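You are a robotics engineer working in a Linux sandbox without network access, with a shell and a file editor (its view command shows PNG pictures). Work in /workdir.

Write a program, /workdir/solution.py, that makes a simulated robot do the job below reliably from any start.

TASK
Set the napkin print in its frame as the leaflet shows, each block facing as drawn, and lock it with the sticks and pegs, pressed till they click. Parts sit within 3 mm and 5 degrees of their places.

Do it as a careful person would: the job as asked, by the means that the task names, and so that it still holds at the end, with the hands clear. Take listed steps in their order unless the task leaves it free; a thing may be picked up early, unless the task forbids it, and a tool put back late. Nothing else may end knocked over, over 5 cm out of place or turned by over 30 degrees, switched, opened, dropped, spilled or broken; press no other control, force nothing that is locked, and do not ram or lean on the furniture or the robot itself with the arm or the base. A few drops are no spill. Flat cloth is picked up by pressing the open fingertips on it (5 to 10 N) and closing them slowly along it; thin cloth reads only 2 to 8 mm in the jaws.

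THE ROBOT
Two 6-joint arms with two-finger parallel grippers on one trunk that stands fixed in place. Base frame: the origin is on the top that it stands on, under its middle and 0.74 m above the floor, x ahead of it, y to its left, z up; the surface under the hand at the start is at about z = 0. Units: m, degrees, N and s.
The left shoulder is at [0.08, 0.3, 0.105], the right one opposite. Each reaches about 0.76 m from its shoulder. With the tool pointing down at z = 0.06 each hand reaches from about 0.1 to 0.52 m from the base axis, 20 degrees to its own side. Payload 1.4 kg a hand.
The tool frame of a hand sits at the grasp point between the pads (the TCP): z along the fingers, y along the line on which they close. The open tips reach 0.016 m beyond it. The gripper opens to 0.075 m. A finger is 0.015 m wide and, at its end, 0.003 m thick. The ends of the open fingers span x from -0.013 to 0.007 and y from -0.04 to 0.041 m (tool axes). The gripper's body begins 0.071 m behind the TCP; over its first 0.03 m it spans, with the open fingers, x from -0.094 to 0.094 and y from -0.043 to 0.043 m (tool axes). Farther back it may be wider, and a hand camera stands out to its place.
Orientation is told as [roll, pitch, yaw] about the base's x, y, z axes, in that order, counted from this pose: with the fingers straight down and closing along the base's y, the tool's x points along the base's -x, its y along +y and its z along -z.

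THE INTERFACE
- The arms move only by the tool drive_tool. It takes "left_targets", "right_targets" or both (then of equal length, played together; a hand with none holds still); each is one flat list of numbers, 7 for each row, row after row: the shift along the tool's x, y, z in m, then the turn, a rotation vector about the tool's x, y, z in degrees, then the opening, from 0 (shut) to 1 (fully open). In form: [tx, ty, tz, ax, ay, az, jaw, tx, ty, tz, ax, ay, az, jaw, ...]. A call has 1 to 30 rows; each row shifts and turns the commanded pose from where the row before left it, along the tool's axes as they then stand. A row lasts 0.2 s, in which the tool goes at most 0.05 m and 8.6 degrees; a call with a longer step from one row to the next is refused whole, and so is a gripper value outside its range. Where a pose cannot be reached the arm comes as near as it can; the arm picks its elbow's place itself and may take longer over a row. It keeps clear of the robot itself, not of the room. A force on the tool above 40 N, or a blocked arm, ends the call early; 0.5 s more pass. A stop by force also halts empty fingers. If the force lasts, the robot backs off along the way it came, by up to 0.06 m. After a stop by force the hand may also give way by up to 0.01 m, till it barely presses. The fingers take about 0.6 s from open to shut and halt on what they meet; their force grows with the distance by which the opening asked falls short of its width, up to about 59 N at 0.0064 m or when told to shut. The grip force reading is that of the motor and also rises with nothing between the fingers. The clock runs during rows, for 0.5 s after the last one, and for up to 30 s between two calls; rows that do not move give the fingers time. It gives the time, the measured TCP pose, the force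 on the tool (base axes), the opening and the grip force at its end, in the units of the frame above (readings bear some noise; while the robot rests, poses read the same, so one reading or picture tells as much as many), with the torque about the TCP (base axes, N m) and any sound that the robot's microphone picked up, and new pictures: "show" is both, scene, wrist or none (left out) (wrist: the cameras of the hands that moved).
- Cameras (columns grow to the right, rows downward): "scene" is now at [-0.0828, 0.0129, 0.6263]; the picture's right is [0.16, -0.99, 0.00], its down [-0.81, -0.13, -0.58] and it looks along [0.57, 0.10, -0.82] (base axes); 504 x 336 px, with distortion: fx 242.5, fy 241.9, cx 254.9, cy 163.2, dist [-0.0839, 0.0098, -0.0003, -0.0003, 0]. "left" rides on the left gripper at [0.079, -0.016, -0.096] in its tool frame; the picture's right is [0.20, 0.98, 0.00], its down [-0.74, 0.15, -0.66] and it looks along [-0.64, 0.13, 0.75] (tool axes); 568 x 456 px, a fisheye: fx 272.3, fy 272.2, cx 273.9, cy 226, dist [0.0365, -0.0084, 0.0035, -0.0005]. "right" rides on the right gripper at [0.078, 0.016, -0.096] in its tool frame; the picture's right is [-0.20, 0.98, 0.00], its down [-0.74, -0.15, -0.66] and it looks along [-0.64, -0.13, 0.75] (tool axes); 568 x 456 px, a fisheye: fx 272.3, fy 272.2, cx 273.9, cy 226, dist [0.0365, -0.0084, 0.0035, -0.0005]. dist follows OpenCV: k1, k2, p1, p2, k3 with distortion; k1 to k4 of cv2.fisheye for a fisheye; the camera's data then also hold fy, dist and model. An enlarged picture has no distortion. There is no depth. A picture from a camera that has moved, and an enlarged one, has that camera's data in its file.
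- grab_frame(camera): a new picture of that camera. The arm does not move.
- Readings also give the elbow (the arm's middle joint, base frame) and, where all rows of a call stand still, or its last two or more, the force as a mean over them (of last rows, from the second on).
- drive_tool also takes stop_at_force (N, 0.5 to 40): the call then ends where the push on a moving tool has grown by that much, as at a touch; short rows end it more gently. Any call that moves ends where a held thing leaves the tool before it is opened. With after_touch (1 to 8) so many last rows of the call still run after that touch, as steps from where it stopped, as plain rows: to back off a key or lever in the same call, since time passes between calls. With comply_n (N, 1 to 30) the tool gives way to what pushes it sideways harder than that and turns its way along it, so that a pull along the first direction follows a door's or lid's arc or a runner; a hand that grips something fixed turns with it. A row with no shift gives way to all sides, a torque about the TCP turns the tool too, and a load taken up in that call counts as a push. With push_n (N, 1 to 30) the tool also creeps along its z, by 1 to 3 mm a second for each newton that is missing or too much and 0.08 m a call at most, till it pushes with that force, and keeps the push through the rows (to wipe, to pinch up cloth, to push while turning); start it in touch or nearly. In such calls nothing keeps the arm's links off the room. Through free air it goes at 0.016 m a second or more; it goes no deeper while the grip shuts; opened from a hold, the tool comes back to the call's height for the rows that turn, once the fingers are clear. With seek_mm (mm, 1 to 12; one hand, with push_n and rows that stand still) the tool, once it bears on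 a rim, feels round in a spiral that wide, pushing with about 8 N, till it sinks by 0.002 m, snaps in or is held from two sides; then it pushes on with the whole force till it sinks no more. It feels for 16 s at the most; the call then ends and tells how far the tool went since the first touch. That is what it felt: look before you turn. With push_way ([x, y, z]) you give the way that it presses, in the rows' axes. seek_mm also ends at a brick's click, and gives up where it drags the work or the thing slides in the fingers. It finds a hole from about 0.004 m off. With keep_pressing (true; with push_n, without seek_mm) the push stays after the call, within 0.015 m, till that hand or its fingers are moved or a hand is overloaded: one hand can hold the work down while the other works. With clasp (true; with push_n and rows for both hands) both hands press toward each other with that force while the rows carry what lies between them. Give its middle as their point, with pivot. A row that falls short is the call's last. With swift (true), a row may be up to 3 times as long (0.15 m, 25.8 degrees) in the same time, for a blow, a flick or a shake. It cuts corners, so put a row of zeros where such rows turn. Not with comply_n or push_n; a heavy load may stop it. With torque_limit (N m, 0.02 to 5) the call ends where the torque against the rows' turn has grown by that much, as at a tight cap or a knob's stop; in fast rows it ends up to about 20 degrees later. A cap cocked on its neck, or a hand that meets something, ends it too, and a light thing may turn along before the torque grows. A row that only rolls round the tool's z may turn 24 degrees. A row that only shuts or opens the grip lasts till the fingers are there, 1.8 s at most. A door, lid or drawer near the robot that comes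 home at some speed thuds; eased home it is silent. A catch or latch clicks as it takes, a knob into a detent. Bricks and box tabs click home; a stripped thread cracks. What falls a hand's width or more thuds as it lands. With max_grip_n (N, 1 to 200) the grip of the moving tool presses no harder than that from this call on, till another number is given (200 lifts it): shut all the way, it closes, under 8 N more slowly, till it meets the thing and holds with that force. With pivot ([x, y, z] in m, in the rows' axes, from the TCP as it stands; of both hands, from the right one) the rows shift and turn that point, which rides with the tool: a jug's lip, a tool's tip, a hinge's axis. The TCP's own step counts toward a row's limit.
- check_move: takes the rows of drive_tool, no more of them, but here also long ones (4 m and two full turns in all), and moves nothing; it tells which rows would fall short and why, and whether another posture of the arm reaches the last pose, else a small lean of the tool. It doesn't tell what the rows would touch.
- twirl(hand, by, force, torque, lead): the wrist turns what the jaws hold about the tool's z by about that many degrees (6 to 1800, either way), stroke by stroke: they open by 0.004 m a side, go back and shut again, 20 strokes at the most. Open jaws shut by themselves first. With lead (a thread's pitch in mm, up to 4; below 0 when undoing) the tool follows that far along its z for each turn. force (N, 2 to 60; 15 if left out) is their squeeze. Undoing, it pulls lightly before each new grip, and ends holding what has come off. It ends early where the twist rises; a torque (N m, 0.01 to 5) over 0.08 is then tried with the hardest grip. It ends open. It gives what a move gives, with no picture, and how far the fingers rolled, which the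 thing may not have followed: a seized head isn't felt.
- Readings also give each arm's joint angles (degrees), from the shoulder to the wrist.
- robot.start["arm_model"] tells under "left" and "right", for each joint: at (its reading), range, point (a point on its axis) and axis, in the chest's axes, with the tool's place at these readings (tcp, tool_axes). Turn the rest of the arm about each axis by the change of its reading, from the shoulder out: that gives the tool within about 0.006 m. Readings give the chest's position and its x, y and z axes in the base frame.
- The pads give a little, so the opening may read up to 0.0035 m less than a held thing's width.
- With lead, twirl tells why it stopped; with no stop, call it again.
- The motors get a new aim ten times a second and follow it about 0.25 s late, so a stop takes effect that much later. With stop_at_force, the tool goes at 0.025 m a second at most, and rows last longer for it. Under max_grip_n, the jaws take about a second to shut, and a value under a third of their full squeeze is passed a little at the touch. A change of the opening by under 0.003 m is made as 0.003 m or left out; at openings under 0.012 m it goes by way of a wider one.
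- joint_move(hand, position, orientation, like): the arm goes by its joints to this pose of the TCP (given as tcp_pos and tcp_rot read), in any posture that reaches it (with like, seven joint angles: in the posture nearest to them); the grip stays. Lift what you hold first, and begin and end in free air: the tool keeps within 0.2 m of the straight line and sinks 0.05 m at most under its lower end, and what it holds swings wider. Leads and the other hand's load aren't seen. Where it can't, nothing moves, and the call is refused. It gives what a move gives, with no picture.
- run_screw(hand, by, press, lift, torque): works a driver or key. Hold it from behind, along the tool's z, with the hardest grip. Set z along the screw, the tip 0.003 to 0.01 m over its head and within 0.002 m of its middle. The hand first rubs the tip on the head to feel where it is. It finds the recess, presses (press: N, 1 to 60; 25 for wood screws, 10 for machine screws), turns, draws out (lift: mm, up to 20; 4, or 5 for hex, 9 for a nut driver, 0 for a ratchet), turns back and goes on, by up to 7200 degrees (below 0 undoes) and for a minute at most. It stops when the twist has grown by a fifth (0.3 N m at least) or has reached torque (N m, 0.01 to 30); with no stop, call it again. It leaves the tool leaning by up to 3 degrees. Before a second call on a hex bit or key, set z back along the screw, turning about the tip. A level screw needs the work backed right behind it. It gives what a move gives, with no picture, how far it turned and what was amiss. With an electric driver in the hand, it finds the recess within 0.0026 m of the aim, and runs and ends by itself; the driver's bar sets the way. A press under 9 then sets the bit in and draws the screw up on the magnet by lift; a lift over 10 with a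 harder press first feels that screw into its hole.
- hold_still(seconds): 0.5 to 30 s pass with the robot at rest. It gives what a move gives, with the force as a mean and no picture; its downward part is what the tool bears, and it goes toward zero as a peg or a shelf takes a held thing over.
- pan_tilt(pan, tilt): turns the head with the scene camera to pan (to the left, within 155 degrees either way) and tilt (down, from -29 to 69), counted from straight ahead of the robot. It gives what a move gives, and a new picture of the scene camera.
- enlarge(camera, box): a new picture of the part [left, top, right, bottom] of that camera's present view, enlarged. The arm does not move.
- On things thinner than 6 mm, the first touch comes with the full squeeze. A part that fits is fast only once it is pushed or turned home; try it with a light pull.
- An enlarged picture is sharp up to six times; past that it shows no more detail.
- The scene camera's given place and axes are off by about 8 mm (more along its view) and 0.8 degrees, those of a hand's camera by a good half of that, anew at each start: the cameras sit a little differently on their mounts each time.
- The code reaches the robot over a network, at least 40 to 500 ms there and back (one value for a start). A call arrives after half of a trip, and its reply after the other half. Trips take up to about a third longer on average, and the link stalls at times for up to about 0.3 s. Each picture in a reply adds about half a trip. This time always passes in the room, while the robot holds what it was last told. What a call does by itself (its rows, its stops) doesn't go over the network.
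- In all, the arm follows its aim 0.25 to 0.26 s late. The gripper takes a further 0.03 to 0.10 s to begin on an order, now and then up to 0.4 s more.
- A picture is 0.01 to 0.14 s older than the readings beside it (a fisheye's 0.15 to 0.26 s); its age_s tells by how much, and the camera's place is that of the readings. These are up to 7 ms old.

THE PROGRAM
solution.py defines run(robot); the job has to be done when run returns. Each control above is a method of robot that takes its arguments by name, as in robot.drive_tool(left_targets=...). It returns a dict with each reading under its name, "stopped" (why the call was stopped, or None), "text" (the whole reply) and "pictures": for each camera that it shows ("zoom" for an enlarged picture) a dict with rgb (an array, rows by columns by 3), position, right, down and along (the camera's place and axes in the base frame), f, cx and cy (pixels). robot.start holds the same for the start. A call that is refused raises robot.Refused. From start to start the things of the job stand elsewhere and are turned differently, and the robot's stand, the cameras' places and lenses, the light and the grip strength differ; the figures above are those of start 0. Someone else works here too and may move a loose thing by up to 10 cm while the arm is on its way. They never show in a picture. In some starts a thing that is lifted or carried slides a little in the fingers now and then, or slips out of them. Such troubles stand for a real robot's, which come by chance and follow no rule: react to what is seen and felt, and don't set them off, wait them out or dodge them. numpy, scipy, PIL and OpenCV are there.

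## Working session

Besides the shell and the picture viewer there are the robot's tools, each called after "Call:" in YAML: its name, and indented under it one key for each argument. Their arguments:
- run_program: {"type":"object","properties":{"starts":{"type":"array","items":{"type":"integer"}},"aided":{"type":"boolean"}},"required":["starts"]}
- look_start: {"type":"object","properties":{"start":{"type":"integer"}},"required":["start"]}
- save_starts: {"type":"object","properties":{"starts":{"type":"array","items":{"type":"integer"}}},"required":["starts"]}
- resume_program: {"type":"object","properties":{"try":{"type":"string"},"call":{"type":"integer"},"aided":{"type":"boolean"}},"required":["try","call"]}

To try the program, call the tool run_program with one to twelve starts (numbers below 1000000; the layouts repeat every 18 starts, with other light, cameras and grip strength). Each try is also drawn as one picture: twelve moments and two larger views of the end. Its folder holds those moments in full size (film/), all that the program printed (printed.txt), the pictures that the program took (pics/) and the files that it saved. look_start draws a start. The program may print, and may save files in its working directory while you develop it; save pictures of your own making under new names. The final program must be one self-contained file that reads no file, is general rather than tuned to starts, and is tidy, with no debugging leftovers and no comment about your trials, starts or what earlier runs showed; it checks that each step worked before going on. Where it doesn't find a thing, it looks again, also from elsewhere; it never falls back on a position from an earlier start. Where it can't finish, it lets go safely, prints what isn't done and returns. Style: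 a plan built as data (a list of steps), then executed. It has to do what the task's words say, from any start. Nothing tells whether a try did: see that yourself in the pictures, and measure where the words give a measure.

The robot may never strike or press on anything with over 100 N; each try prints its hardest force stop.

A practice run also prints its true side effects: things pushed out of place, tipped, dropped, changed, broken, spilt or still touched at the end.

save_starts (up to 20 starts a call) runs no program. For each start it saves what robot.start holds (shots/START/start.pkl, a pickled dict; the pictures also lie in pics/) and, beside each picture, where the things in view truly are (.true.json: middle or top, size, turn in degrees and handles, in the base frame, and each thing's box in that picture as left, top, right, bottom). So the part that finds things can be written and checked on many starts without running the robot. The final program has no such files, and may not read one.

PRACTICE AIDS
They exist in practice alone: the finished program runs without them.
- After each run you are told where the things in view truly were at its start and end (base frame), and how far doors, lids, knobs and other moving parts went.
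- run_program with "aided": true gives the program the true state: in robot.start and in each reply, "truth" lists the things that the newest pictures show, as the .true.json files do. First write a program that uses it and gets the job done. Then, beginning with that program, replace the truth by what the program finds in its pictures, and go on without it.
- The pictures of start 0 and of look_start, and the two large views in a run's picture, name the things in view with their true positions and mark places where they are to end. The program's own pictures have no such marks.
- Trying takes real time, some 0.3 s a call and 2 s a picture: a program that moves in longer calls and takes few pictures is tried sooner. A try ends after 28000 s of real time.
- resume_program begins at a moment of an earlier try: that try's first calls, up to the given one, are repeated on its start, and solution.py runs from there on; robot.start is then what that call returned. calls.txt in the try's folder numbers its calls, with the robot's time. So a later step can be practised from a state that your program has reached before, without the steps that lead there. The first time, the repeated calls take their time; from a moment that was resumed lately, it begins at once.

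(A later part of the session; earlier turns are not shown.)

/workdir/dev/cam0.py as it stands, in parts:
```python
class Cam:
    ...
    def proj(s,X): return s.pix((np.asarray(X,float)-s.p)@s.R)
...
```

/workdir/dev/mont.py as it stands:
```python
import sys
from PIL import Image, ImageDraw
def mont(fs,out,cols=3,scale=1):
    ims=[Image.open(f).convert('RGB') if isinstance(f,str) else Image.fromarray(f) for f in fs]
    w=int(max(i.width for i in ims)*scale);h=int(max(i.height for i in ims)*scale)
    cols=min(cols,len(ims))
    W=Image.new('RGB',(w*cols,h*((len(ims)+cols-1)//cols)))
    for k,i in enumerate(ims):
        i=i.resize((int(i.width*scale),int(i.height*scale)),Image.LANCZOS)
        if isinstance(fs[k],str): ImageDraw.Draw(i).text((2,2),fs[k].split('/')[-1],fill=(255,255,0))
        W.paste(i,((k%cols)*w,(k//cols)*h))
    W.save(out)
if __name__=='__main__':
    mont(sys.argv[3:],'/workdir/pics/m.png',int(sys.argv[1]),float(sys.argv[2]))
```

View /workdir/pics/m.png

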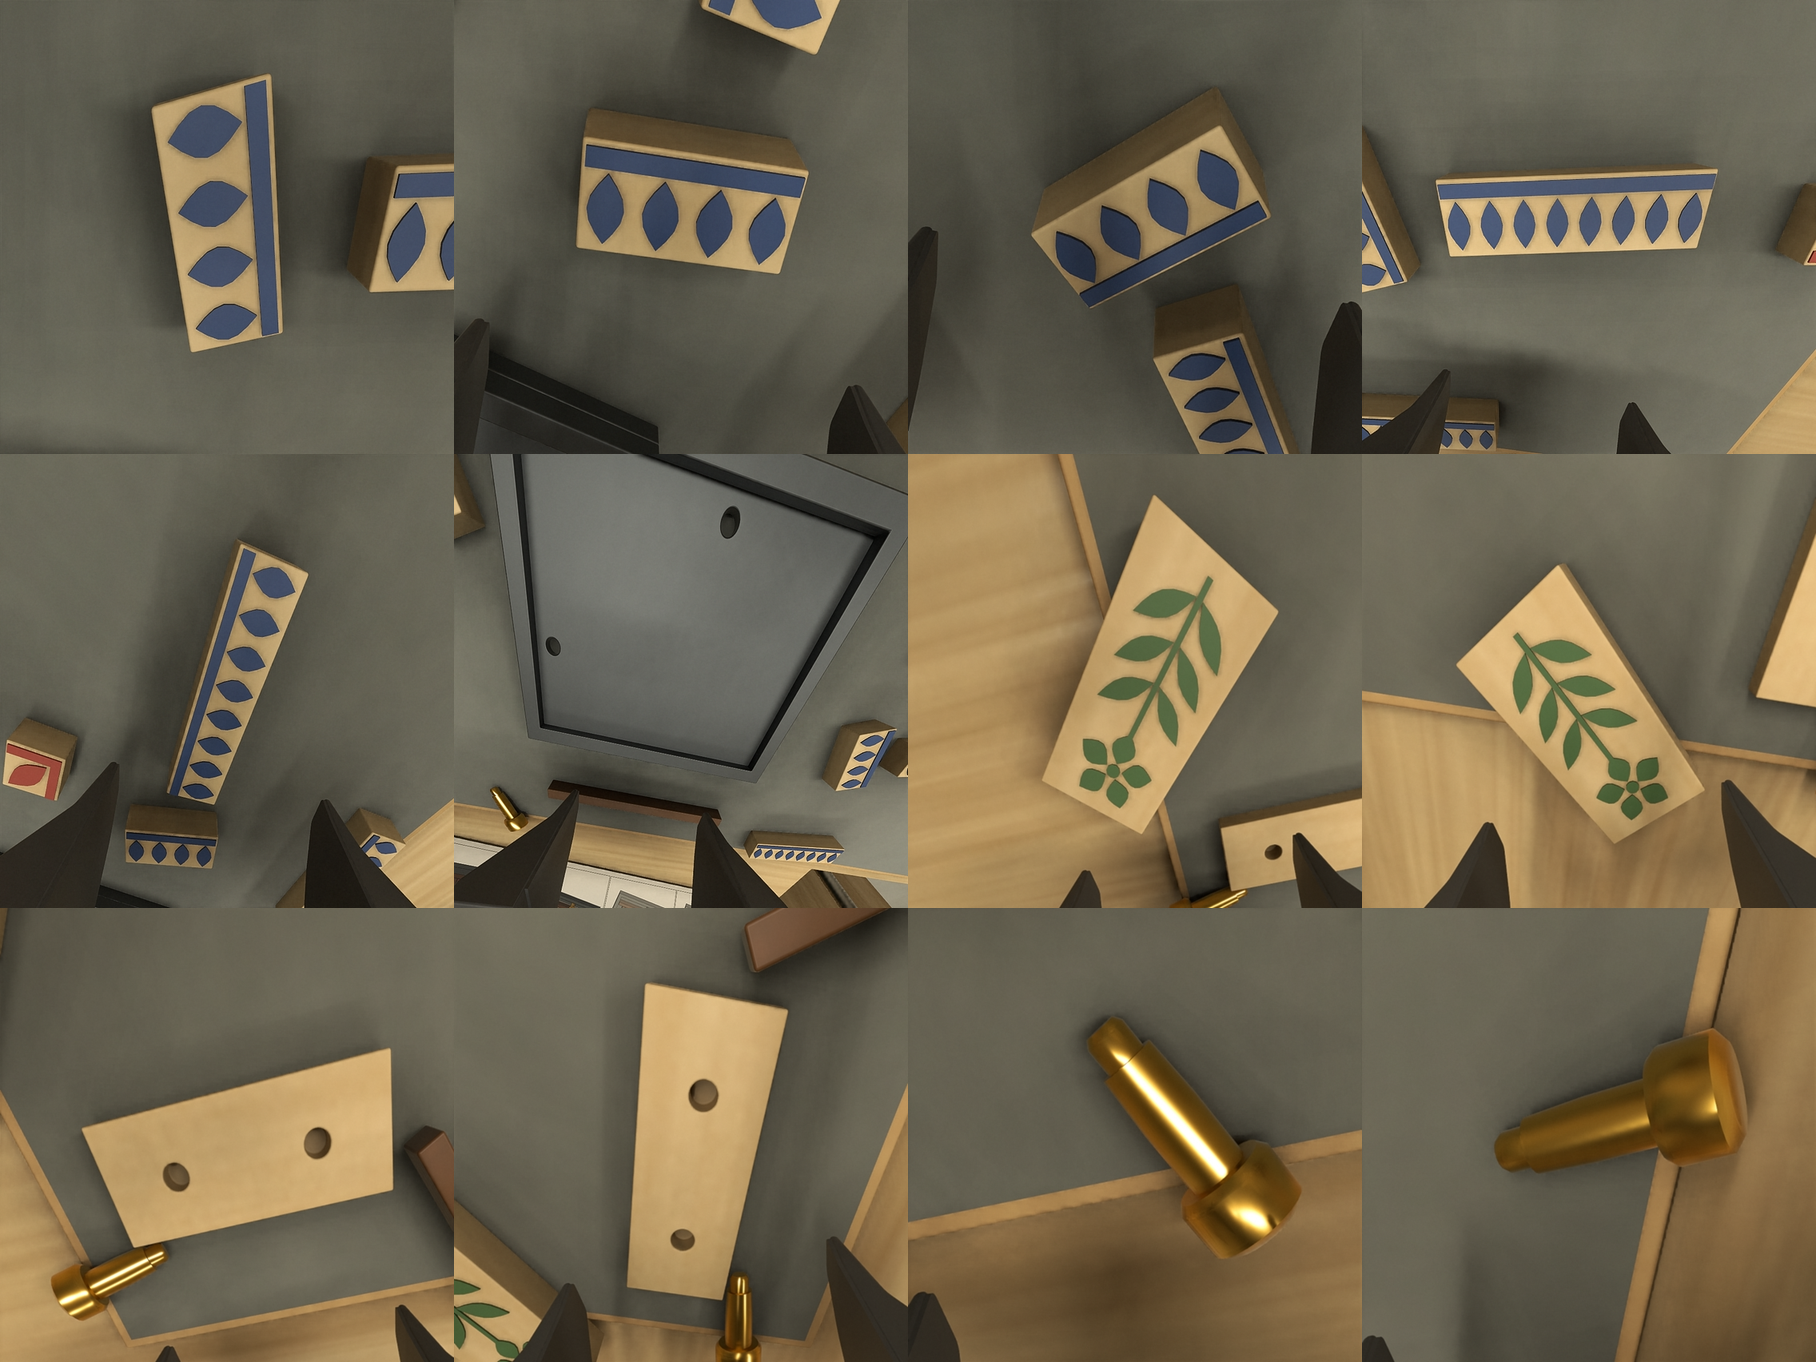

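```bash
cd /workdir; cat > dev/k_geom.py <<'E'
import itertools
import math
from dataclasses import dataclass, field

import cv2
import numpy as np
from scipy.spatial import ConvexHull
from scipy.spatial.transform import Rotation

# Lengths are in millimetres and angles in degrees; poses are 4 x 4 matrices.
X, Y, Z = np.eye(3)
DOWN = np.diag([-1.0, 1.0, -1.0])


def unit(v):
    v = np.asarray(v, float)
    return v / (np.linalg.norm(v, axis=-1, keepdims=True) + 1e-12)


def turn(vector):
    return Rotation.from_rotvec(vector, degrees=True).as_matrix()


def turn_of(matrix):
    return Rotation.from_matrix(matrix[..., :3, :3]).as_rotvec(degrees=True)


def pose(at=(0, 0, 0), axes=None):
    result = np.eye(4)
    result[:3, 3] = at
    if axes is not None:
        result[:3, :3] = axes[:3, :3]
    return result


def inv(T):
    return pose(-T[:3, :3].T @ T[:3, 3], T[:3, :3].T)


def carry(T, points):
    return np.asarray(points, float) @ T[:3, :3].T + T[:3, 3]


def shifted(T, by):
    return pose(T[:3, 3] + by, T)


def turned(T, vector, about=None):
    about = T[:3, 3] if about is None else about
    R = turn(vector)
    return pose(about + R @ (T[:3, 3] - about), R @ T[:3, :3])


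def angle(a, b):
    return math.degrees(math.acos(np.clip(unit(a) @ unit(b), -1, 1)))


def swing(a, b):
    """The least turn that takes direction a to direction b."""
    return unit(np.cross(a, b)) * angle(a, b)


def apart(A, B):
    return np.linalg.norm(A[:3, 3] - B[:3, 3]), np.linalg.norm(turn_of(A[:3, :3] @ B[:3, :3].T))


def wrap(degrees):
    return (degrees + 180) % 360 - 180


def heading(v):
    return math.degrees(math.atan2(v[1], v[0]))


E
cat > dev/k_kin.py <<'E'
class Linkage:
    """Kinematics of one arm: a turning base, three hinges in a plane and a two-axis wrist."""

    def __init__(self, model, chest):
        used = [i for i, (low, high) in enumerate(model["range"]) if high > low]
        self.used = used
        self.at = np.array(model["at"])[used]
        self.low, self.high = np.array(model["range"], float)[used].T
        self.points = (np.array(model["point"])[used] + chest) * 1000
        self.axes = unit(np.array(model["axis"])[used])
        axes = Rotation.from_matrix(np.array(model["tool_axes"]).T).as_matrix()
        self.tool = pose((np.array(model["tcp"]) + chest) * 1000, axes)
        self.base = self.points[0] * [1, 1, 0]
        lines = np.column_stack([self.axes[4], -self.axes[5]])
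        along = np.linalg.lstsq(lines, self.points[5] - self.points[4], rcond=None)[0]
        wrist = self.points[4] + along[0] * self.axes[4]
        self.length = np.linalg.norm(self.tool[:3, 3] - wrist)
        self.plane = heading(np.cross(self.axes[1], Z))
        flat = turn(-self.plane * Z)
        joints = (np.vstack([self.points[1:4], wrist]) - self.base) @ flat.T
        joints = joints[:, 0] + 1j * joints[:, 2]
        self.shoulder, self.links = joints[0], np.diff(joints)
        self.wrist_at = np.array(self._wrist_angles(flat @ axes))
        self.signs = np.sign([self.axes[0] @ Z, self.axes[4] @ X, self.axes[5] @ Z])

    @staticmethod
    def _wrist_angles(R):
        R = R @ DOWN
        return (math.degrees(math.atan2(R[0, 2], R[2, 2])), -math.degrees(math.asin(np.clip(R[1, 2], -1, 1))),
                math.degrees(math.atan2(R[1, 0], R[1, 1])))

    def frames(self, joints):
        """How each link has moved from the model's posture."""
        result, T = [], np.eye(4)
        for point, R in zip(self.points, turn(self.axes * (joints - self.at)[:, None])):
            T = T @ pose(point - R @ point, R)
            result.append(T)
        return result

    def forward(self, joints):
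        return self.frames(joints)[-1] @ self.tool

    def inverse(self, T):
        """The joint angles for a tool pose, or None out of reach."""
        wrist = T[:3, 3] - self.length * T[:3, 2] - self.base
        plane = heading(wrist)
        pitch, lean, roll = np.array(self._wrist_angles(turn(-plane * Z) @ T[:3, :3])) - self.wrist_at
        end = complex(math.hypot(*wrist[:2]), wrist[2]) - self.links[2] * np.exp(-1j * math.radians(pitch))
        span = end - self.shoulder
        upper, fore = np.abs(self.links[:2])
        cosine = (abs(span) ** 2 + upper ** 2 - fore ** 2) / (2 * upper * abs(span))
        if abs(cosine) >= 1:
            return None
        first = upper * np.exp(1j * (np.angle(span) + math.acos(cosine)))
        a, b = -np.degrees(np.angle([first / self.links[0], (span - first) / self.links[1]]))
        change = [self.signs[0] * (plane - self.plane), a, b - a, pitch - b, self.signs[1] * lean, self.signs[2] * roll]
        return wrap(self.at + change)

    def margin(self, joints):
        if joints is None:
            return -90.0
        return float(np.min(np.minimum(joints - self.low, self.high - joints)))


E
cat > /tmp/a.py <<'E'
exec(open('/workdir/dev/k_geom.py').read()+open('/workdir/dev/k_kin.py').read())
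import pickle
s=pickle.load(open('shots/0/start.pkl','rb'))
L=pickle.load(open('runs/005_start0/log.pkl','rb'))
K={h:Linkage(s['arm_model'][h],np.array(s['chest position'])) for h in('left','right')}
for h in K: print(K[h].length,K[h].shoulder,abs(K[h].links),K[h].links,K[h].base,K[h].signs,K[h].wrist_at)
for e in L[::3]:
    h=e['h'];k=K[h];q=np.array(e['r'][h+'_joint angles'])[k.used]
    T=pose(np.array(e['r'][h+'_tcp_pos'])*1000,Rotation.from_euler('xyz',e['r'][h+'_tcp_rot'],degrees=True).as_matrix()@DOWN)
    print(h,np.round(apart(k.forward(q),T),2),np.round(k.inverse(T)-q,2))
rng=np.random.default_rng(0)
for h in K:
    k=K[h];m=0
    for i in range(300):
        q=rng.uniform([-60,-10,30,-60,30,-110],[60,60,130,85,150,110]);T=k.forward(q);q2=k.inverse(T)
        m=max(m,np.abs(q2-q).max())
    print(m)
# reach with the tool down
k=K['left']
for z in (20,40,60,80,100,130,160):
    print(z,[(p,[r for r in range(0,700,5) if k.margin(k.inverse(pose([60+r,300,z],turn([0,-p,0])@DOWN)))>3][::1][0:1000][0:1]+[r for r in range(0,700,5) if k.margin(k.inverse(pose([60+r,300,z],turn([0,-p,0])@DOWN)))>3][-1:]) for p in (-30,-15,0,10,20,30,45)])
E
python3 /tmp/a.py
```

```text
172.0504438888903 (20.000884385481875+105j) [264.0211107  252.26789082  73.95985608] [114.50212617+237.9j        252.20572702  +5.6j
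  -2.96935237 -73.90022502j] [ 60. 300.   0.] [-1.  1.  1.] [ 2.31953763 -0.22814178  0.41649926]
172.06903541403906 (20.00092158283117+105j) [264.03635592 252.25280936  73.9544932 ] [118.40269104+236.j         251.80643326 +15.j
  -2.55391227 -73.91038219j] [  60. -300.    0.] [ 1. -1. -1.] [ 2.01823618  0.27996444 -0.3502391 ]
left [0.29 0.08] [ 0.78 -9.93  8.22  1.69  0.07  0.78]
left [0.4  0.13] [ 1.650e+00 -9.600e+00  1.169e+01 -2.160e+00 -1.000e-02  1.750e+00]
left [0.47 0.1 ] [ 0.2  -9.66 10.77 -1.01  0.    0.2 ]
left [0.21 0.09] [ 3.83 -9.15 12.92 -3.69  0.05  3.83]
left [0.21 0.04] [ 7.97 -0.84 -0.28  1.13  0.    7.97]
right [0.18 0.11] [-0.96 -9.56 10.24 -0.68 -0.02 -0.85]
right [0.45 0.1 ] [  0.41 -10.73  15.11  -4.39   0.02   0.51]
right [0.21 0.15] [  2.62 -13.86  23.38  -9.52   0.19   2.5 ]
right [0.44 0.  ] [ 5.37  1.04 -3.08  2.05 -0.01  5.37]
right [0.27 0.01] [ 5.43  0.95 -2.95  2.    0.05  5.43]Traceback (most recent call last):
  File "/tmp/a.py", line 16, in <module>
    m=max(m,np.abs(q2-q).max())
                   ~~^~
TypeError: unsupported operand type(s) for -: 'NoneType' and 'float'
```

```bash
cd /workdir; python3 - <<'E'
s=open('dev/k_kin.py').read()
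s=s.replace("        self.length = np.linalg.norm(self.tool[:3, 3] - wrist)\n","        self.wrist = carry(inv(self.tool), wrist)\n")
s=s.replace("wrist = T[:3, 3] - self.length * T[:3, 2] - self.base","wrist = carry(T, self.wrist) - self.base")
open('dev/k_kin.py','w').write(s)
E
sed -i 's/K\[h\].length/K[h].wrist/' /tmp/a.py; python3 /tmp/a.py
```

```text
[-4.40315437e+01  1.31766628e-02 -1.66320709e+02] (20.000884385481875+105j) [264.0211107  252.26789082  73.95985608] [114.50212617+237.9j        252.20572702  +5.6j
  -2.96935237 -73.90022502j] [ 60. 300.   0.] [-1.  1.  1.] [ 2.31953763 -0.22814178  0.41649926]
[-4.40093879e+01  3.87269717e-02 -1.66345800e+02] (20.00092158283117+105j) [264.03635592 252.25280936  73.9544932 ] [118.40269104+236.j         251.80643326 +15.j
  -2.55391227 -73.91038219j] [  60. -300.    0.] [ 1. -1. -1.] [ 2.01823618  0.27996444 -0.3502391 ]
left [0.29 0.08] [ 0.01 -0.06  0.07 -0.02  0.08  0.02]
left [0.4  0.13] [-0.06 -0.03  0.04 -0.08 -0.    0.04]
left [0.47 0.1 ] [0.03 0.   0.   0.09 0.   0.04]
left [0.21 0.09] [ 0.    0.08 -0.08  0.08  0.04  0.  ]
left [0.21 0.04] [ 0.   -0.    0.03 -0.03  0.04  0.01]
right [0.18 0.11] [-0.03  0.04 -0.07  0.03 -0.03  0.07]
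right [0.45 0.1 ] [-0.03 -0.02  0.11 -0.1   0.02  0.07]
right [0.21 0.15] [ 0.06 -0.04  0.04 -0.01  0.1  -0.05]
right [0.44 0.  ] [-0.03  0.11 -0.14  0.02  0.   -0.03]
right [0.27 0.01] [ 0.01  0.02  0.01 -0.03 -0.    0.01]
0.08124759070102527
0.09950648863350864
20 [(-30, [0, 275]), (-15, [0, 370]), (0, [0, 460]), (10, [10, 505]), (20, [25, 550]), (30, [60, 595]), (45, [135, 660])]
40 [(-30, [0, 250]), (-15, [0, 355]), (0, [0, 450]), (10, [15, 500]), (20, [25, 545]), (30, [50, 590]), (45, [125, 655])]
60 [(-30, [0, 220]), (-15, [0, 330]), (0, [15, 435]), (10, [25, 490]), (20, [30, 535]), (30, [50, 580]), (45, [115, 650])]
80 [(-30, [20, 170]), (-15, [25, 305]), (0, [30, 420]), (10, [35, 480]), (20, [40, 525]), (30, [50, 575]), (45, [100, 640])]
100 [(-30, []), (-15, [65, 265]), (0, [50, 400]), (10, [50, 465]), (20, [45, 520]), (30, [50, 565]), (45, [90, 635])]
130 [(-30, []), (-15, []), (0, [95, 360]), (10, [75, 440]), (20, [65, 500]), (30, [55, 550]), (45, [90, 620])]
160 [(-30, []), (-15, []), (0, [165, 285]), (10, [110, 405]), (20, [85, 480]), (30, [70, 530]), (45, [90, 605])]
```

```bash
cd /workdir; cat > dev/hand0.py <<'E'
import pickle
np.set_printoptions(suppress=True,precision=1,linewidth=150)
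def between(A,B,step=25.,spin=6.):
    d,a=apart(A,B); n=max(1,math.ceil(max(d/step,a/spin)))
    w=turn_of(B[:3,:3]@A[:3,:3].T)
    return [pose(A[:3,3]+(B[:3,3]-A[:3,3])*k/n,turn(w*k/n)@A[:3,:3]) for k in range(1,n+1)]
def tool(at,yaw=0,pitch=0,roll=0): return pose(at,turn(yaw*Z)@turn(-pitch*Y)@turn(roll*X)@DOWN)
class H0:
    def __init__(s,robot,side):
        s.robot=robot;s.side=side;s.k=Linkage(robot.start['arm_model'][side],np.array(robot.start['chest position']))
        s.take(robot.start);s.aim=s.at.copy();s.jaw=75.
    def take(s,r):
        s.r=r;h=s.side
        s.at=pose(np.array(r[h+'_tcp_pos'])*1000,Rotation.from_euler('xyz',r[h+'_tcp_rot'],degrees=True).as_matrix()@DOWN)
        s.q=np.array(r[h+'_joint angles'])[s.k.used];s.F=np.array(r.get(h+'_mean force',r[h+'_force']));s.w=r[h+'_width']*1000
    def follow(s,poses,say=True,**kw):
        for i in range(0,len(poses),30):
            rows=[];A=s.aim
            for B in poses[i:i+30]:
                D=inv(A)@B;rows+=[*(D[:3,3]/1000),*turn_of(D),s.jaw/75];A=B
            r=s.robot.drive_tool(**{s.side+'_targets':[float(v) for v in rows]},**kw);s.take(r);s.aim=A
            if r['stopped']: break
        if say: print(s.side,'aim',s.aim[:3,3],'err',s.at[:3,3]-s.aim[:3,3],turn_of(s.at[:3,:3]@s.aim[:3,:3].T),'F',s.F,'w',s.w,r['stopped'],'t',r['time'])
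        if r['stopped']: s.aim=s.at.copy()
        return r
    def move(s,T,still=0,step=25.,**kw): return s.follow(between(s.aim,T,step)+[T]*still,**kw)
    def by(s,d,**kw): return s.move(shifted(s.aim,d),**kw)
    def travel(s,T,**kw):
        a,b=s.k.inverse(s.aim),s.k.inverse(T)
        assert s.k.margin(b)>1,b
        n=1
        while True:
            P=[s.k.forward(a+(b-a)*k/n) for k in range(n+1)]
            if all(apart(u,v)[0]<35 and apart(u,v)[1]<7.5 for u,v in zip(P,P[1:])): break
            n+=1
        return s.follow(P[1:]+[T],**kw)
LOG=[]
def keep(**e):
    LOG.append(e); pickle.dump(LOG,open('log.pkl','wb'))
def plain(r): return {k:v for k,v in r.items() if k not in('pictures','text')}
E
cat > dev/e3.py <<'E'
def run(robot):
    L=H0(robot,'left');R=H0(robot,'right')
    sc=robot.pan_tilt(pan=-10,tilt=45)['pictures']['scene'];c=Cam(sc)
    R.travel(tool([380,-250,200],pitch=30))
    at=np.array([260,-20,300.])
    look=unit(at-c.p*1000)
    z=unit(np.cross(look,[1,0,0.])); z=z*np.sign(z[1])
    for name,ax in (('side',np.column_stack([np.cross(look,z),look,z])),('side2',np.column_stack([-np.cross(look,z),-look,z])),('front',np.column_stack([-look,np.cross(z,-look),z])),('back',np.column_stack([look,np.cross(z,look),z]))):
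        T=pose(at,ax);q=R.k.inverse(T);print(name,q)
        if R.k.margin(q)<2: continue
        R.jaw=75 if name=='side' else 20
        R.travel(T);R.move(T,still=3)
        for off,k in ((-25,28),(-90,70)):
            u=c.proj((at+z*off)/1000)
            d=robot.enlarge(camera='scene',box=[int(u[0]-k*1.5),int(u[1]-k),int(u[0]+k*1.5),int(u[1]+k)])['pictures']['zoom']
            keep(tag=name,zoom=d,at=R.at,w=R.w)
    R.travel(tool([380,-250,200],pitch=30));R.travel(tool([300,-300,110]))
    L.jaw=0
    L.travel(tool([290,70,70]))
    L.move(tool([290,70,45]))
    r=L.by([0,0,-25],stop_at_force=5);print(r['text'])
    L.by([0,0,0],still=3)
    for i in range(8): L.by([0,0,-1],still=3)
    L.move(tool([290,70,38]),still=3)
    L.move(tool([290,120,38]),still=3)
    for i in range(14): L.by([0,2,0],still=3)
    L.move(tool([290,100,38]),still=3)
    L.move(tool([290,100,80]),still=3,show='both')
E
cat dev/k_geom.py dev/k_kin.py dev/cam0.py dev/hand0.py dev/e3.py > solution.py
```

```text
(no output)
```

Call:
run_program:
  starts: [0]

```text
start 0: the program ran to its end; ended at 70 s after 42 calls; force stops 0; side effects: none; picture: runs/006_start0/film.png
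truly, at the start (base frame, m): corner block middle [0.203, 0.23, 0.021], turned -169.0 degrees; corner block middle [0.235, 0.28, 0.021], turned -90.0 degrees; corner block middle [0.294, 0.399, 0.021], turned -79.0 degrees; corner block middle [0.267, -0.129, 0.021], turned 76.0 degrees; long border block middle [0.43, 0.232, 0.021], turned 97.0 degrees; long border block middle [0.309, 0.296, 0.021], turned 103.0 degrees; short border block middle [0.244, -0.08, 0.021], turned -157.0 degrees; short border block middle [0.326, 0.215, 0.021], turned 23.0 degrees; flower block middle [0.309, -0.34, 0.021], turned -45.0 degrees; long locking stick middle [0.41, 0.05, 0.018], turned -90.0 degrees; short locking stick middle [0.437, -0.186, 0.018], turned -150.0 degrees; taper peg middle [0.42, -0.334, 0.017], turned 149.0 degrees; taper peg middle [0.445, -0.081, 0.017], turned -103.0 degrees; printing parts board middle [0.325, 0.05, 0.011], turned -90.0 degrees; printing frame middle [0.29, 0.05, 0.019], turned -90.0 degrees; dress form middle [0.61, 0.52, 0.03], turned 80.0 degrees
truly, at the end (base frame, m): corner block middle [0.203, 0.23, 0.021], turned -169.0 degrees; corner block middle [0.235, 0.28, 0.021], turned -90.0 degrees; corner block middle [0.294, 0.399, 0.021], turned -79.0 degrees; corner block middle [0.267, -0.129, 0.021], turned 75.0 degrees; long border block middle [0.43, 0.232, 0.021], turned 97.0 degrees; long border block middle [0.309, 0.296, 0.021], turned 102.0 degrees; short border block middle [0.244, -0.08, 0.021], turned -157.0 degrees; short border block middle [0.326, 0.215, 0.021], turned 23.0 degrees; flower block middle [0.309, -0.34, 0.021], turned -45.0 degrees; long locking stick middle [0.41, 0.05, 0.018], turned -90.0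 degrees; short locking stick middle [0.437, -0.186, 0.018], turned -150.0 degrees; taper peg middle [0.42, -0.334, 0.017], turned 149.0 degrees; taper peg middle [0.445, -0.081, 0.017], turned -103.0 degrees; printing frame middle [0.29, 0.05, 0.019], turned -90.0 degrees; printing parts board middle [0.325, 0.05, 0.011], turned -90.0 degrees; printing leaflet middle [0.634, 0.025, 0.133], turned -97.0 degrees
7 -0.5  1.8] [-0.1 -0.2  0.1] F [-1.6  1.6  0.5] w 0.0 None t 32.0
left aim [288.7  69.6  32.8] err [ 0.7 -0.5  2.8] [-0.1 -0.2  0.1] F [0.2 0.1 1.7] w 0.0 None t 33.6
left aim [288.7  69.6  31.8] err [ 0.7 -0.5  3.7] [-0.1 -0.2  0.1] F [0.1 0.2 2.8] w 0.0 None t 35.1
left aim [288.7  69.6  30.8] err [ 0.7 -0.5  4.7] [-0.1 -0.2  0.1] F [ 0.5 -0.3  3.2] w 0.0 None t 36.7
left aim [288.7  69.6  29.8] err [ 0.7 -0.5  5.7] [-0.1 -0.2  0.1] F [ 0.4 -0.1  3.1] w 0.0 None t 38.3
left aim [288.7  69.6  28.8] err [ 0.7 -0.5  6.7] [-0.1 -0.2  0.1] F [ 0.9 -0.5  4.3] w 0.0 None t 39.8
left aim [288.7  69.6  27.8] err [ 0.7 -0.5  7.6] [-0.1 -0.2  0.1] F [ 1.2 -0.5  4.2] w 0.0 None t 41.4
left aim [290.  70.  38.] err [-0.1  0.8 -1.6] [0.2 0.  0.1] F [ 1.2 -0.5 -0.6] w 0.0 None t 42.9
left aim [290. 120.  38.] err [ 0.4 -1.  -1.1] [ 0.2 -0.1  0.2] F [ 3.2 -2.9  0.1] w 0.0 None t 44.7
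left aim [290. 122.  38.] err [ 1.  -1.3 -0.9] [ 0.2 -0.1  0.2] F [ 1.9 -1.8 -0.1] w 0.0 None t 46.2
left aim [290. 124.  38.] err [ 0.4 -1.  -0.4] [ 0.2 -0.1  0.2] F [ 2.3 -1.7  0.5] w 0.0 None t 47.8
left aim [290. 126.  38.] err [ 1.5 -1.6 -0.4] [ 0.2 -0.1  0.2] F [ 1.7 -1.3  0.2] w 0.0 None t 49.3
left aim [290. 128.  38.] err [ 0.6 -1.  -0.7] [ 0.2 -0.2  0.2] F [ 1.5 -1.8 -0.2] w 0.0 None t 50.9
left aim [290. 130.  38.] err [ 0.6 -1.5 -0.5] [ 0.1 -0.2  0.2] F [ 1.7 -1.9  0.5] w 0.0 None t 52.5
left aim [290. 132.  38.] err [ 0.7 -1.2 -0.8] [ 0.2 -0.2  0.2] F [ 1.4 -1.7 -0.2] w 0.0 None t 54.0
left aim [290. 134.  38.] err [ 1.3 -0.8 -0.7] [ 0.2 -0.2  0.2] F [ 0.4 -1.3 -0.3] w 0.0 None t 55.6
left aim [290. 136.  38.] err [ 1.2 -0.6 -0.5] [ 0.2 -0.1  0.2] F [ 2.2 -1.8 -0.3] w 0.0 None t 57.1
left aim [290. 138.  38.] err [ 1.7 -1.2 -0.9] [ 0.2 -0.1  0.2] F [ 1.1 -1.5 -0.6] w 0.0 None t 58.7
left aim [290. 140.  38.] err [ 1.5 -2.2 -0.6] [ 0.1 -0.2  0.3] F [ 2.  -1.9 -0.1] w 0.0 None t 60.2
left aim [290. 142.  38.] err [ 1.7 -3.9 -0.7] [-0.2 -0.1  0.3] F [ 2.  -3.1  1.1] w 0.0 None t 61.8
left aim [290. 144.  38.] err [ 1.6 -5.4 -0.4] [-0.6 -0.2  0.4] F [ 1.1 -3.1  0. ] w 0.0 None t 63.4
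left aim [290. 146.  38.] err [ 1.6 -7.2 -0.4] [-0.9 -0.2  0.5] F [ 2.1 -3.5 -0.3] w 0.0 None t 64.9
left aim [290. 148.  38.] err [ 1.7 -9.  -0.4] [-1.4 -0.2  0.4] F [ 1.7 -4.3  0.1] w 0.0 None t 66.5
left aim [290. 100.  38.] err [ 0.4 -1.1  0.6] [-0.6 -0.1  0.2] F [-2.6  2.3 -1.2] w 0.0 None t 68.2
left aim [290. 100.  80.] err [ 0.  -0.1 -3.5] [-0.2  0.4  0.2] F [-0.3  0.5 -1.6] w 0.0 None t 70.0
```

```bash
cd /workdir; grep -v "^right_\|^chest\|^head" runs/006_start0/printed.txt | cut -c1-200 | head -60;  cat > /tmp/a.py <<'E'
import sys; sys.path.insert(0,'/workdir/dev')
from mont import mont
import pickle
L=pickle.load(open('runs/006_start0/log.pkl','rb'))
print([(e['tag'],e['zoom']['f']) for e in L])
mont([e['zoom']['rgb'] for e in L],'pics/m.png',2,1.5)
E
python3 /tmp/a.py
```

```text
right aim [ 380. -250.  200.] err [-0.1 -0.6  0.2] [0.3 0.1 0. ] F [ 0.6 -1.   1.7] w 75.0 None t 3.5
side [  33.9  -31.1  148.1  -25.7   33.9 -135.4]
side2 [ 26.2 -19.3 127.4 -16.4  26.2  44.2]
right aim [260. -20. 300.] err [1.9 0.  0. ] [-0.1  0.1 -0.3] F [ 0.3 -0.2  2.6] w 20.299999999999997 None t 7.3
right aim [260. -20. 300.] err [1.9 0.1 0. ] [-0.1  0.1 -0.3] F [ 1.  -0.   0.7] w 20.299999999999997 None t 8.8
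front [ 26.1 -16.3 139.9 -31.8  26.2 134.1]
back [ 34.  -32.5 134.5 -10.6  34.  -45.4]
right aim [260. -20. 300.] err [ 0.6  0.  -1.5] [-0.2  0.4  0. ] F [ 0.9 -0.2 -1.2] w 20.299999999999997 None t 13.2
right aim [260. -20. 300.] err [ 0.6 -0.1 -1.5] [-0.2  0.4  0. ] F [ 0.4 -0.2 -0.5] w 20.299999999999997 None t 14.7
right aim [ 380. -250.  200.] err [-1.5  1.5 -0.1] [ 0.  -0.2  0.3] F [-2.6 -0.8 -1.8] w 20.299999999999997 None t 20.2
right aim [ 300. -300.  110.] err [ 0.3 -0.1  1.6] [-0.2 -0.6 -0.1] F [0.8 0.9 0.6] w 20.299999999999997 None t 22.2
left aim [290.  70.  70.] err [-0.2 -0.4 -1. ] [ 0.1  0.6 -0.1] F [ 1.9 -1.1  0.8] w 0.0 None t 24.7
left aim [290.  70.  45.] err [-0.4 -0.9  2.7] [-0.3  0.1 -0.1] F [ 0.1 -0.5  1.4] w 0.0 None t 25.7
left aim [290.  70.  20.] err [-1.3 -0.4 15.8] [-0.2  0.3 -0.1] F [0.2 0.  0.1] w 0.0 stopped in row 1 (left hand): the force on the tool changed by as much as was asked; the commanded pose now lies o
time: 27.3
left_tcp_pos: [0.2887, 0.0696, 0.0358]
left_tcp_rot: [-0.2, 0.3, -0.1]
left_force: [0.2, 0.0, 0.1]
left_ft_torque: [0.0, 0.03, 0.0]
left_width: 0.0
left_gripper_force: 45.0
left_joint angles: [40.0, 21.4, 0.0, 99.6, 59.1, 89.6, 39.9]
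left_elbow: [0.1491, 0.225, 0.351]
left joints allow a turn about the tool's z of: [170.0, -80.0]
stopped in row 1 (left hand): the force on the tool changed by as much as was asked; the commanded pose now lies on the row's line, as far along as the tool got
left aim [288.7  69.6  35.8] err [0. 0. 0.] [0. 0. 0.] F [0.1 0.2 0.3] w 0.0 None t 28.9
left aim [288.7  69.6  34.8] err [ 0.4 -0.1  0.9] [-0.  -0.1  0. ] F [ 0.  -0.5  0.6] w 0.0 None t 30.4
left aim [288.7  69.6  33.8] err [ 0.7 -0.5  1.8] [-0.1 -0.2  0.1] F [-1.6  1.6  0.5] w 0.0 None t 32.0
left aim [288.7  69.6  32.8] err [ 0.7 -0.5  2.8] [-0.1 -0.2  0.1] F [0.2 0.1 1.7] w 0.0 None t 33.6
left aim [288.7  69.6  31.8] err [ 0.7 -0.5  3.7] [-0.1 -0.2  0.1] F [0.1 0.2 2.8] w 0.0 None t 35.1
left aim [288.7  69.6  30.8] err [ 0.7 -0.5  4.7] [-0.1 -0.2  0.1] F [ 0.5 -0.3  3.2] w 0.0 None t 36.7
left aim [288.7  69.6  29.8] err [ 0.7 -0.5  5.7] [-0.1 -0.2  0.1] F [ 0.4 -0.1  3.1] w 0.0 None t 38.3
left aim [288.7  69.6  28.8] err [ 0.7 -0.5  6.7] [-0.1 -0.2  0.1] F [ 0.9 -0.5  4.3] w 0.0 None t 39.8
left aim [288.7  69.6  27.8] err [ 0.7 -0.5  7.6] [-0.1 -0.2  0.1] F [ 1.2 -0.5  4.2] w 0.0 None t 41.4
left aim [290.  70.  38.] err [-0.1  0.8 -1.6] [0.2 0.  0.1] F [ 1.2 -0.5 -0.6] w 0.0 None t 42.9
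left aim [290. 120.  38.] err [ 0.4 -1.  -1.1] [ 0.2 -0.1  0.2] F [ 3.2 -2.9  0.1] w 0.0 None t 44.7
left aim [290. 122.  38.] err [ 1.  -1.3 -0.9] [ 0.2 -0.1  0.2] F [ 1.9 -1.8 -0.1] w 0.0 None t 46.2
left aim [290. 124.  38.] err [ 0.4 -1.  -0.4] [ 0.2 -0.1  0.2] F [ 2.3 -1.7  0.5] w 0.0 None t 47.8
left aim [290. 126.  38.] err [ 1.5 -1.6 -0.4] [ 0.2 -0.1  0.2] F [ 1.7 -1.3  0.2] w 0.0 None t 49.3
left aim [290. 128.  38.] err [ 0.6 -1.  -0.7] [ 0.2 -0.2  0.2] F [ 1.5 -1.8 -0.2] w 0.0 None t 50.9
left aim [290. 130.  38.] err [ 0.6 -1.5 -0.5] [ 0.1 -0.2  0.2] F [ 1.7 -1.9  0.5] w 0.0 None t 52.5
left aim [290. 132.  38.] err [ 0.7 -1.2 -0.8] [ 0.2 -0.2  0.2] F [ 1.4 -1.7 -0.2] w 0.0 None t 54.0
left aim [290. 134.  38.] err [ 1.3 -0.8 -0.7] [ 0.2 -0.2  0.2] F [ 0.4 -1.3 -0.3] w 0.0 None t 55.6
left aim [290. 136.  38.] err [ 1.2 -0.6 -0.5] [ 0.2 -0.1  0.2] F [ 2.2 -1.8 -0.3] w 0.0 None t 57.1
left aim [290. 138.  38.] err [ 1.7 -1.2 -0.9] [ 0.2 -0.1  0.2] F [ 1.1 -1.5 -0.6] w 0.0 None t 58.7
left aim [290. 140.  38.] err [ 1.5 -2.2 -0.6] [ 0.1 -0.2  0.3] F [ 2.  -1.9 -0.1] w 0.0 None t 60.2
left aim [290. 142.  38.] err [ 1.7 -3.9 -0.7] [-0.2 -0.1  0.3] F [ 2.  -3.1  1.1] w 0.0 None t 61.8
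left aim [290. 144.  38.] err [ 1.6 -5.4 -0.4] [-0.6 -0.2  0.4] F [ 1.1 -3.1  0. ] w 0.0 None t 63.4
left aim [290. 146.  38.] err [ 1.6 -7.2 -0.4] [-0.9 -0.2  0.5] F [ 2.1 -3.5 -0.3] w 0.0 None t 64.9
left aim [290. 148.  38.] err [ 1.7 -9.  -0.4] [-1.4 -0.2  0.4] F [ 1.7 -4.3  0.1] w 0.0 None t 66.5
left aim [290. 100.  38.] err [ 0.4 -1.1  0.6] [-0.6 -0.1  0.2] F [-2.6  2.3 -1.2] w 0.0 None t 68.2
left aim [290. 100.  80.] err [ 0.  -0.1 -3.5] [-0.2  0.4  0.2] F [-0.3  0.5 -1.6] w 0.0 None t 70.0
[('side2', 1423.1), ('side2', 556.6), ('back', 1423.1), ('back', 556.6)]
```

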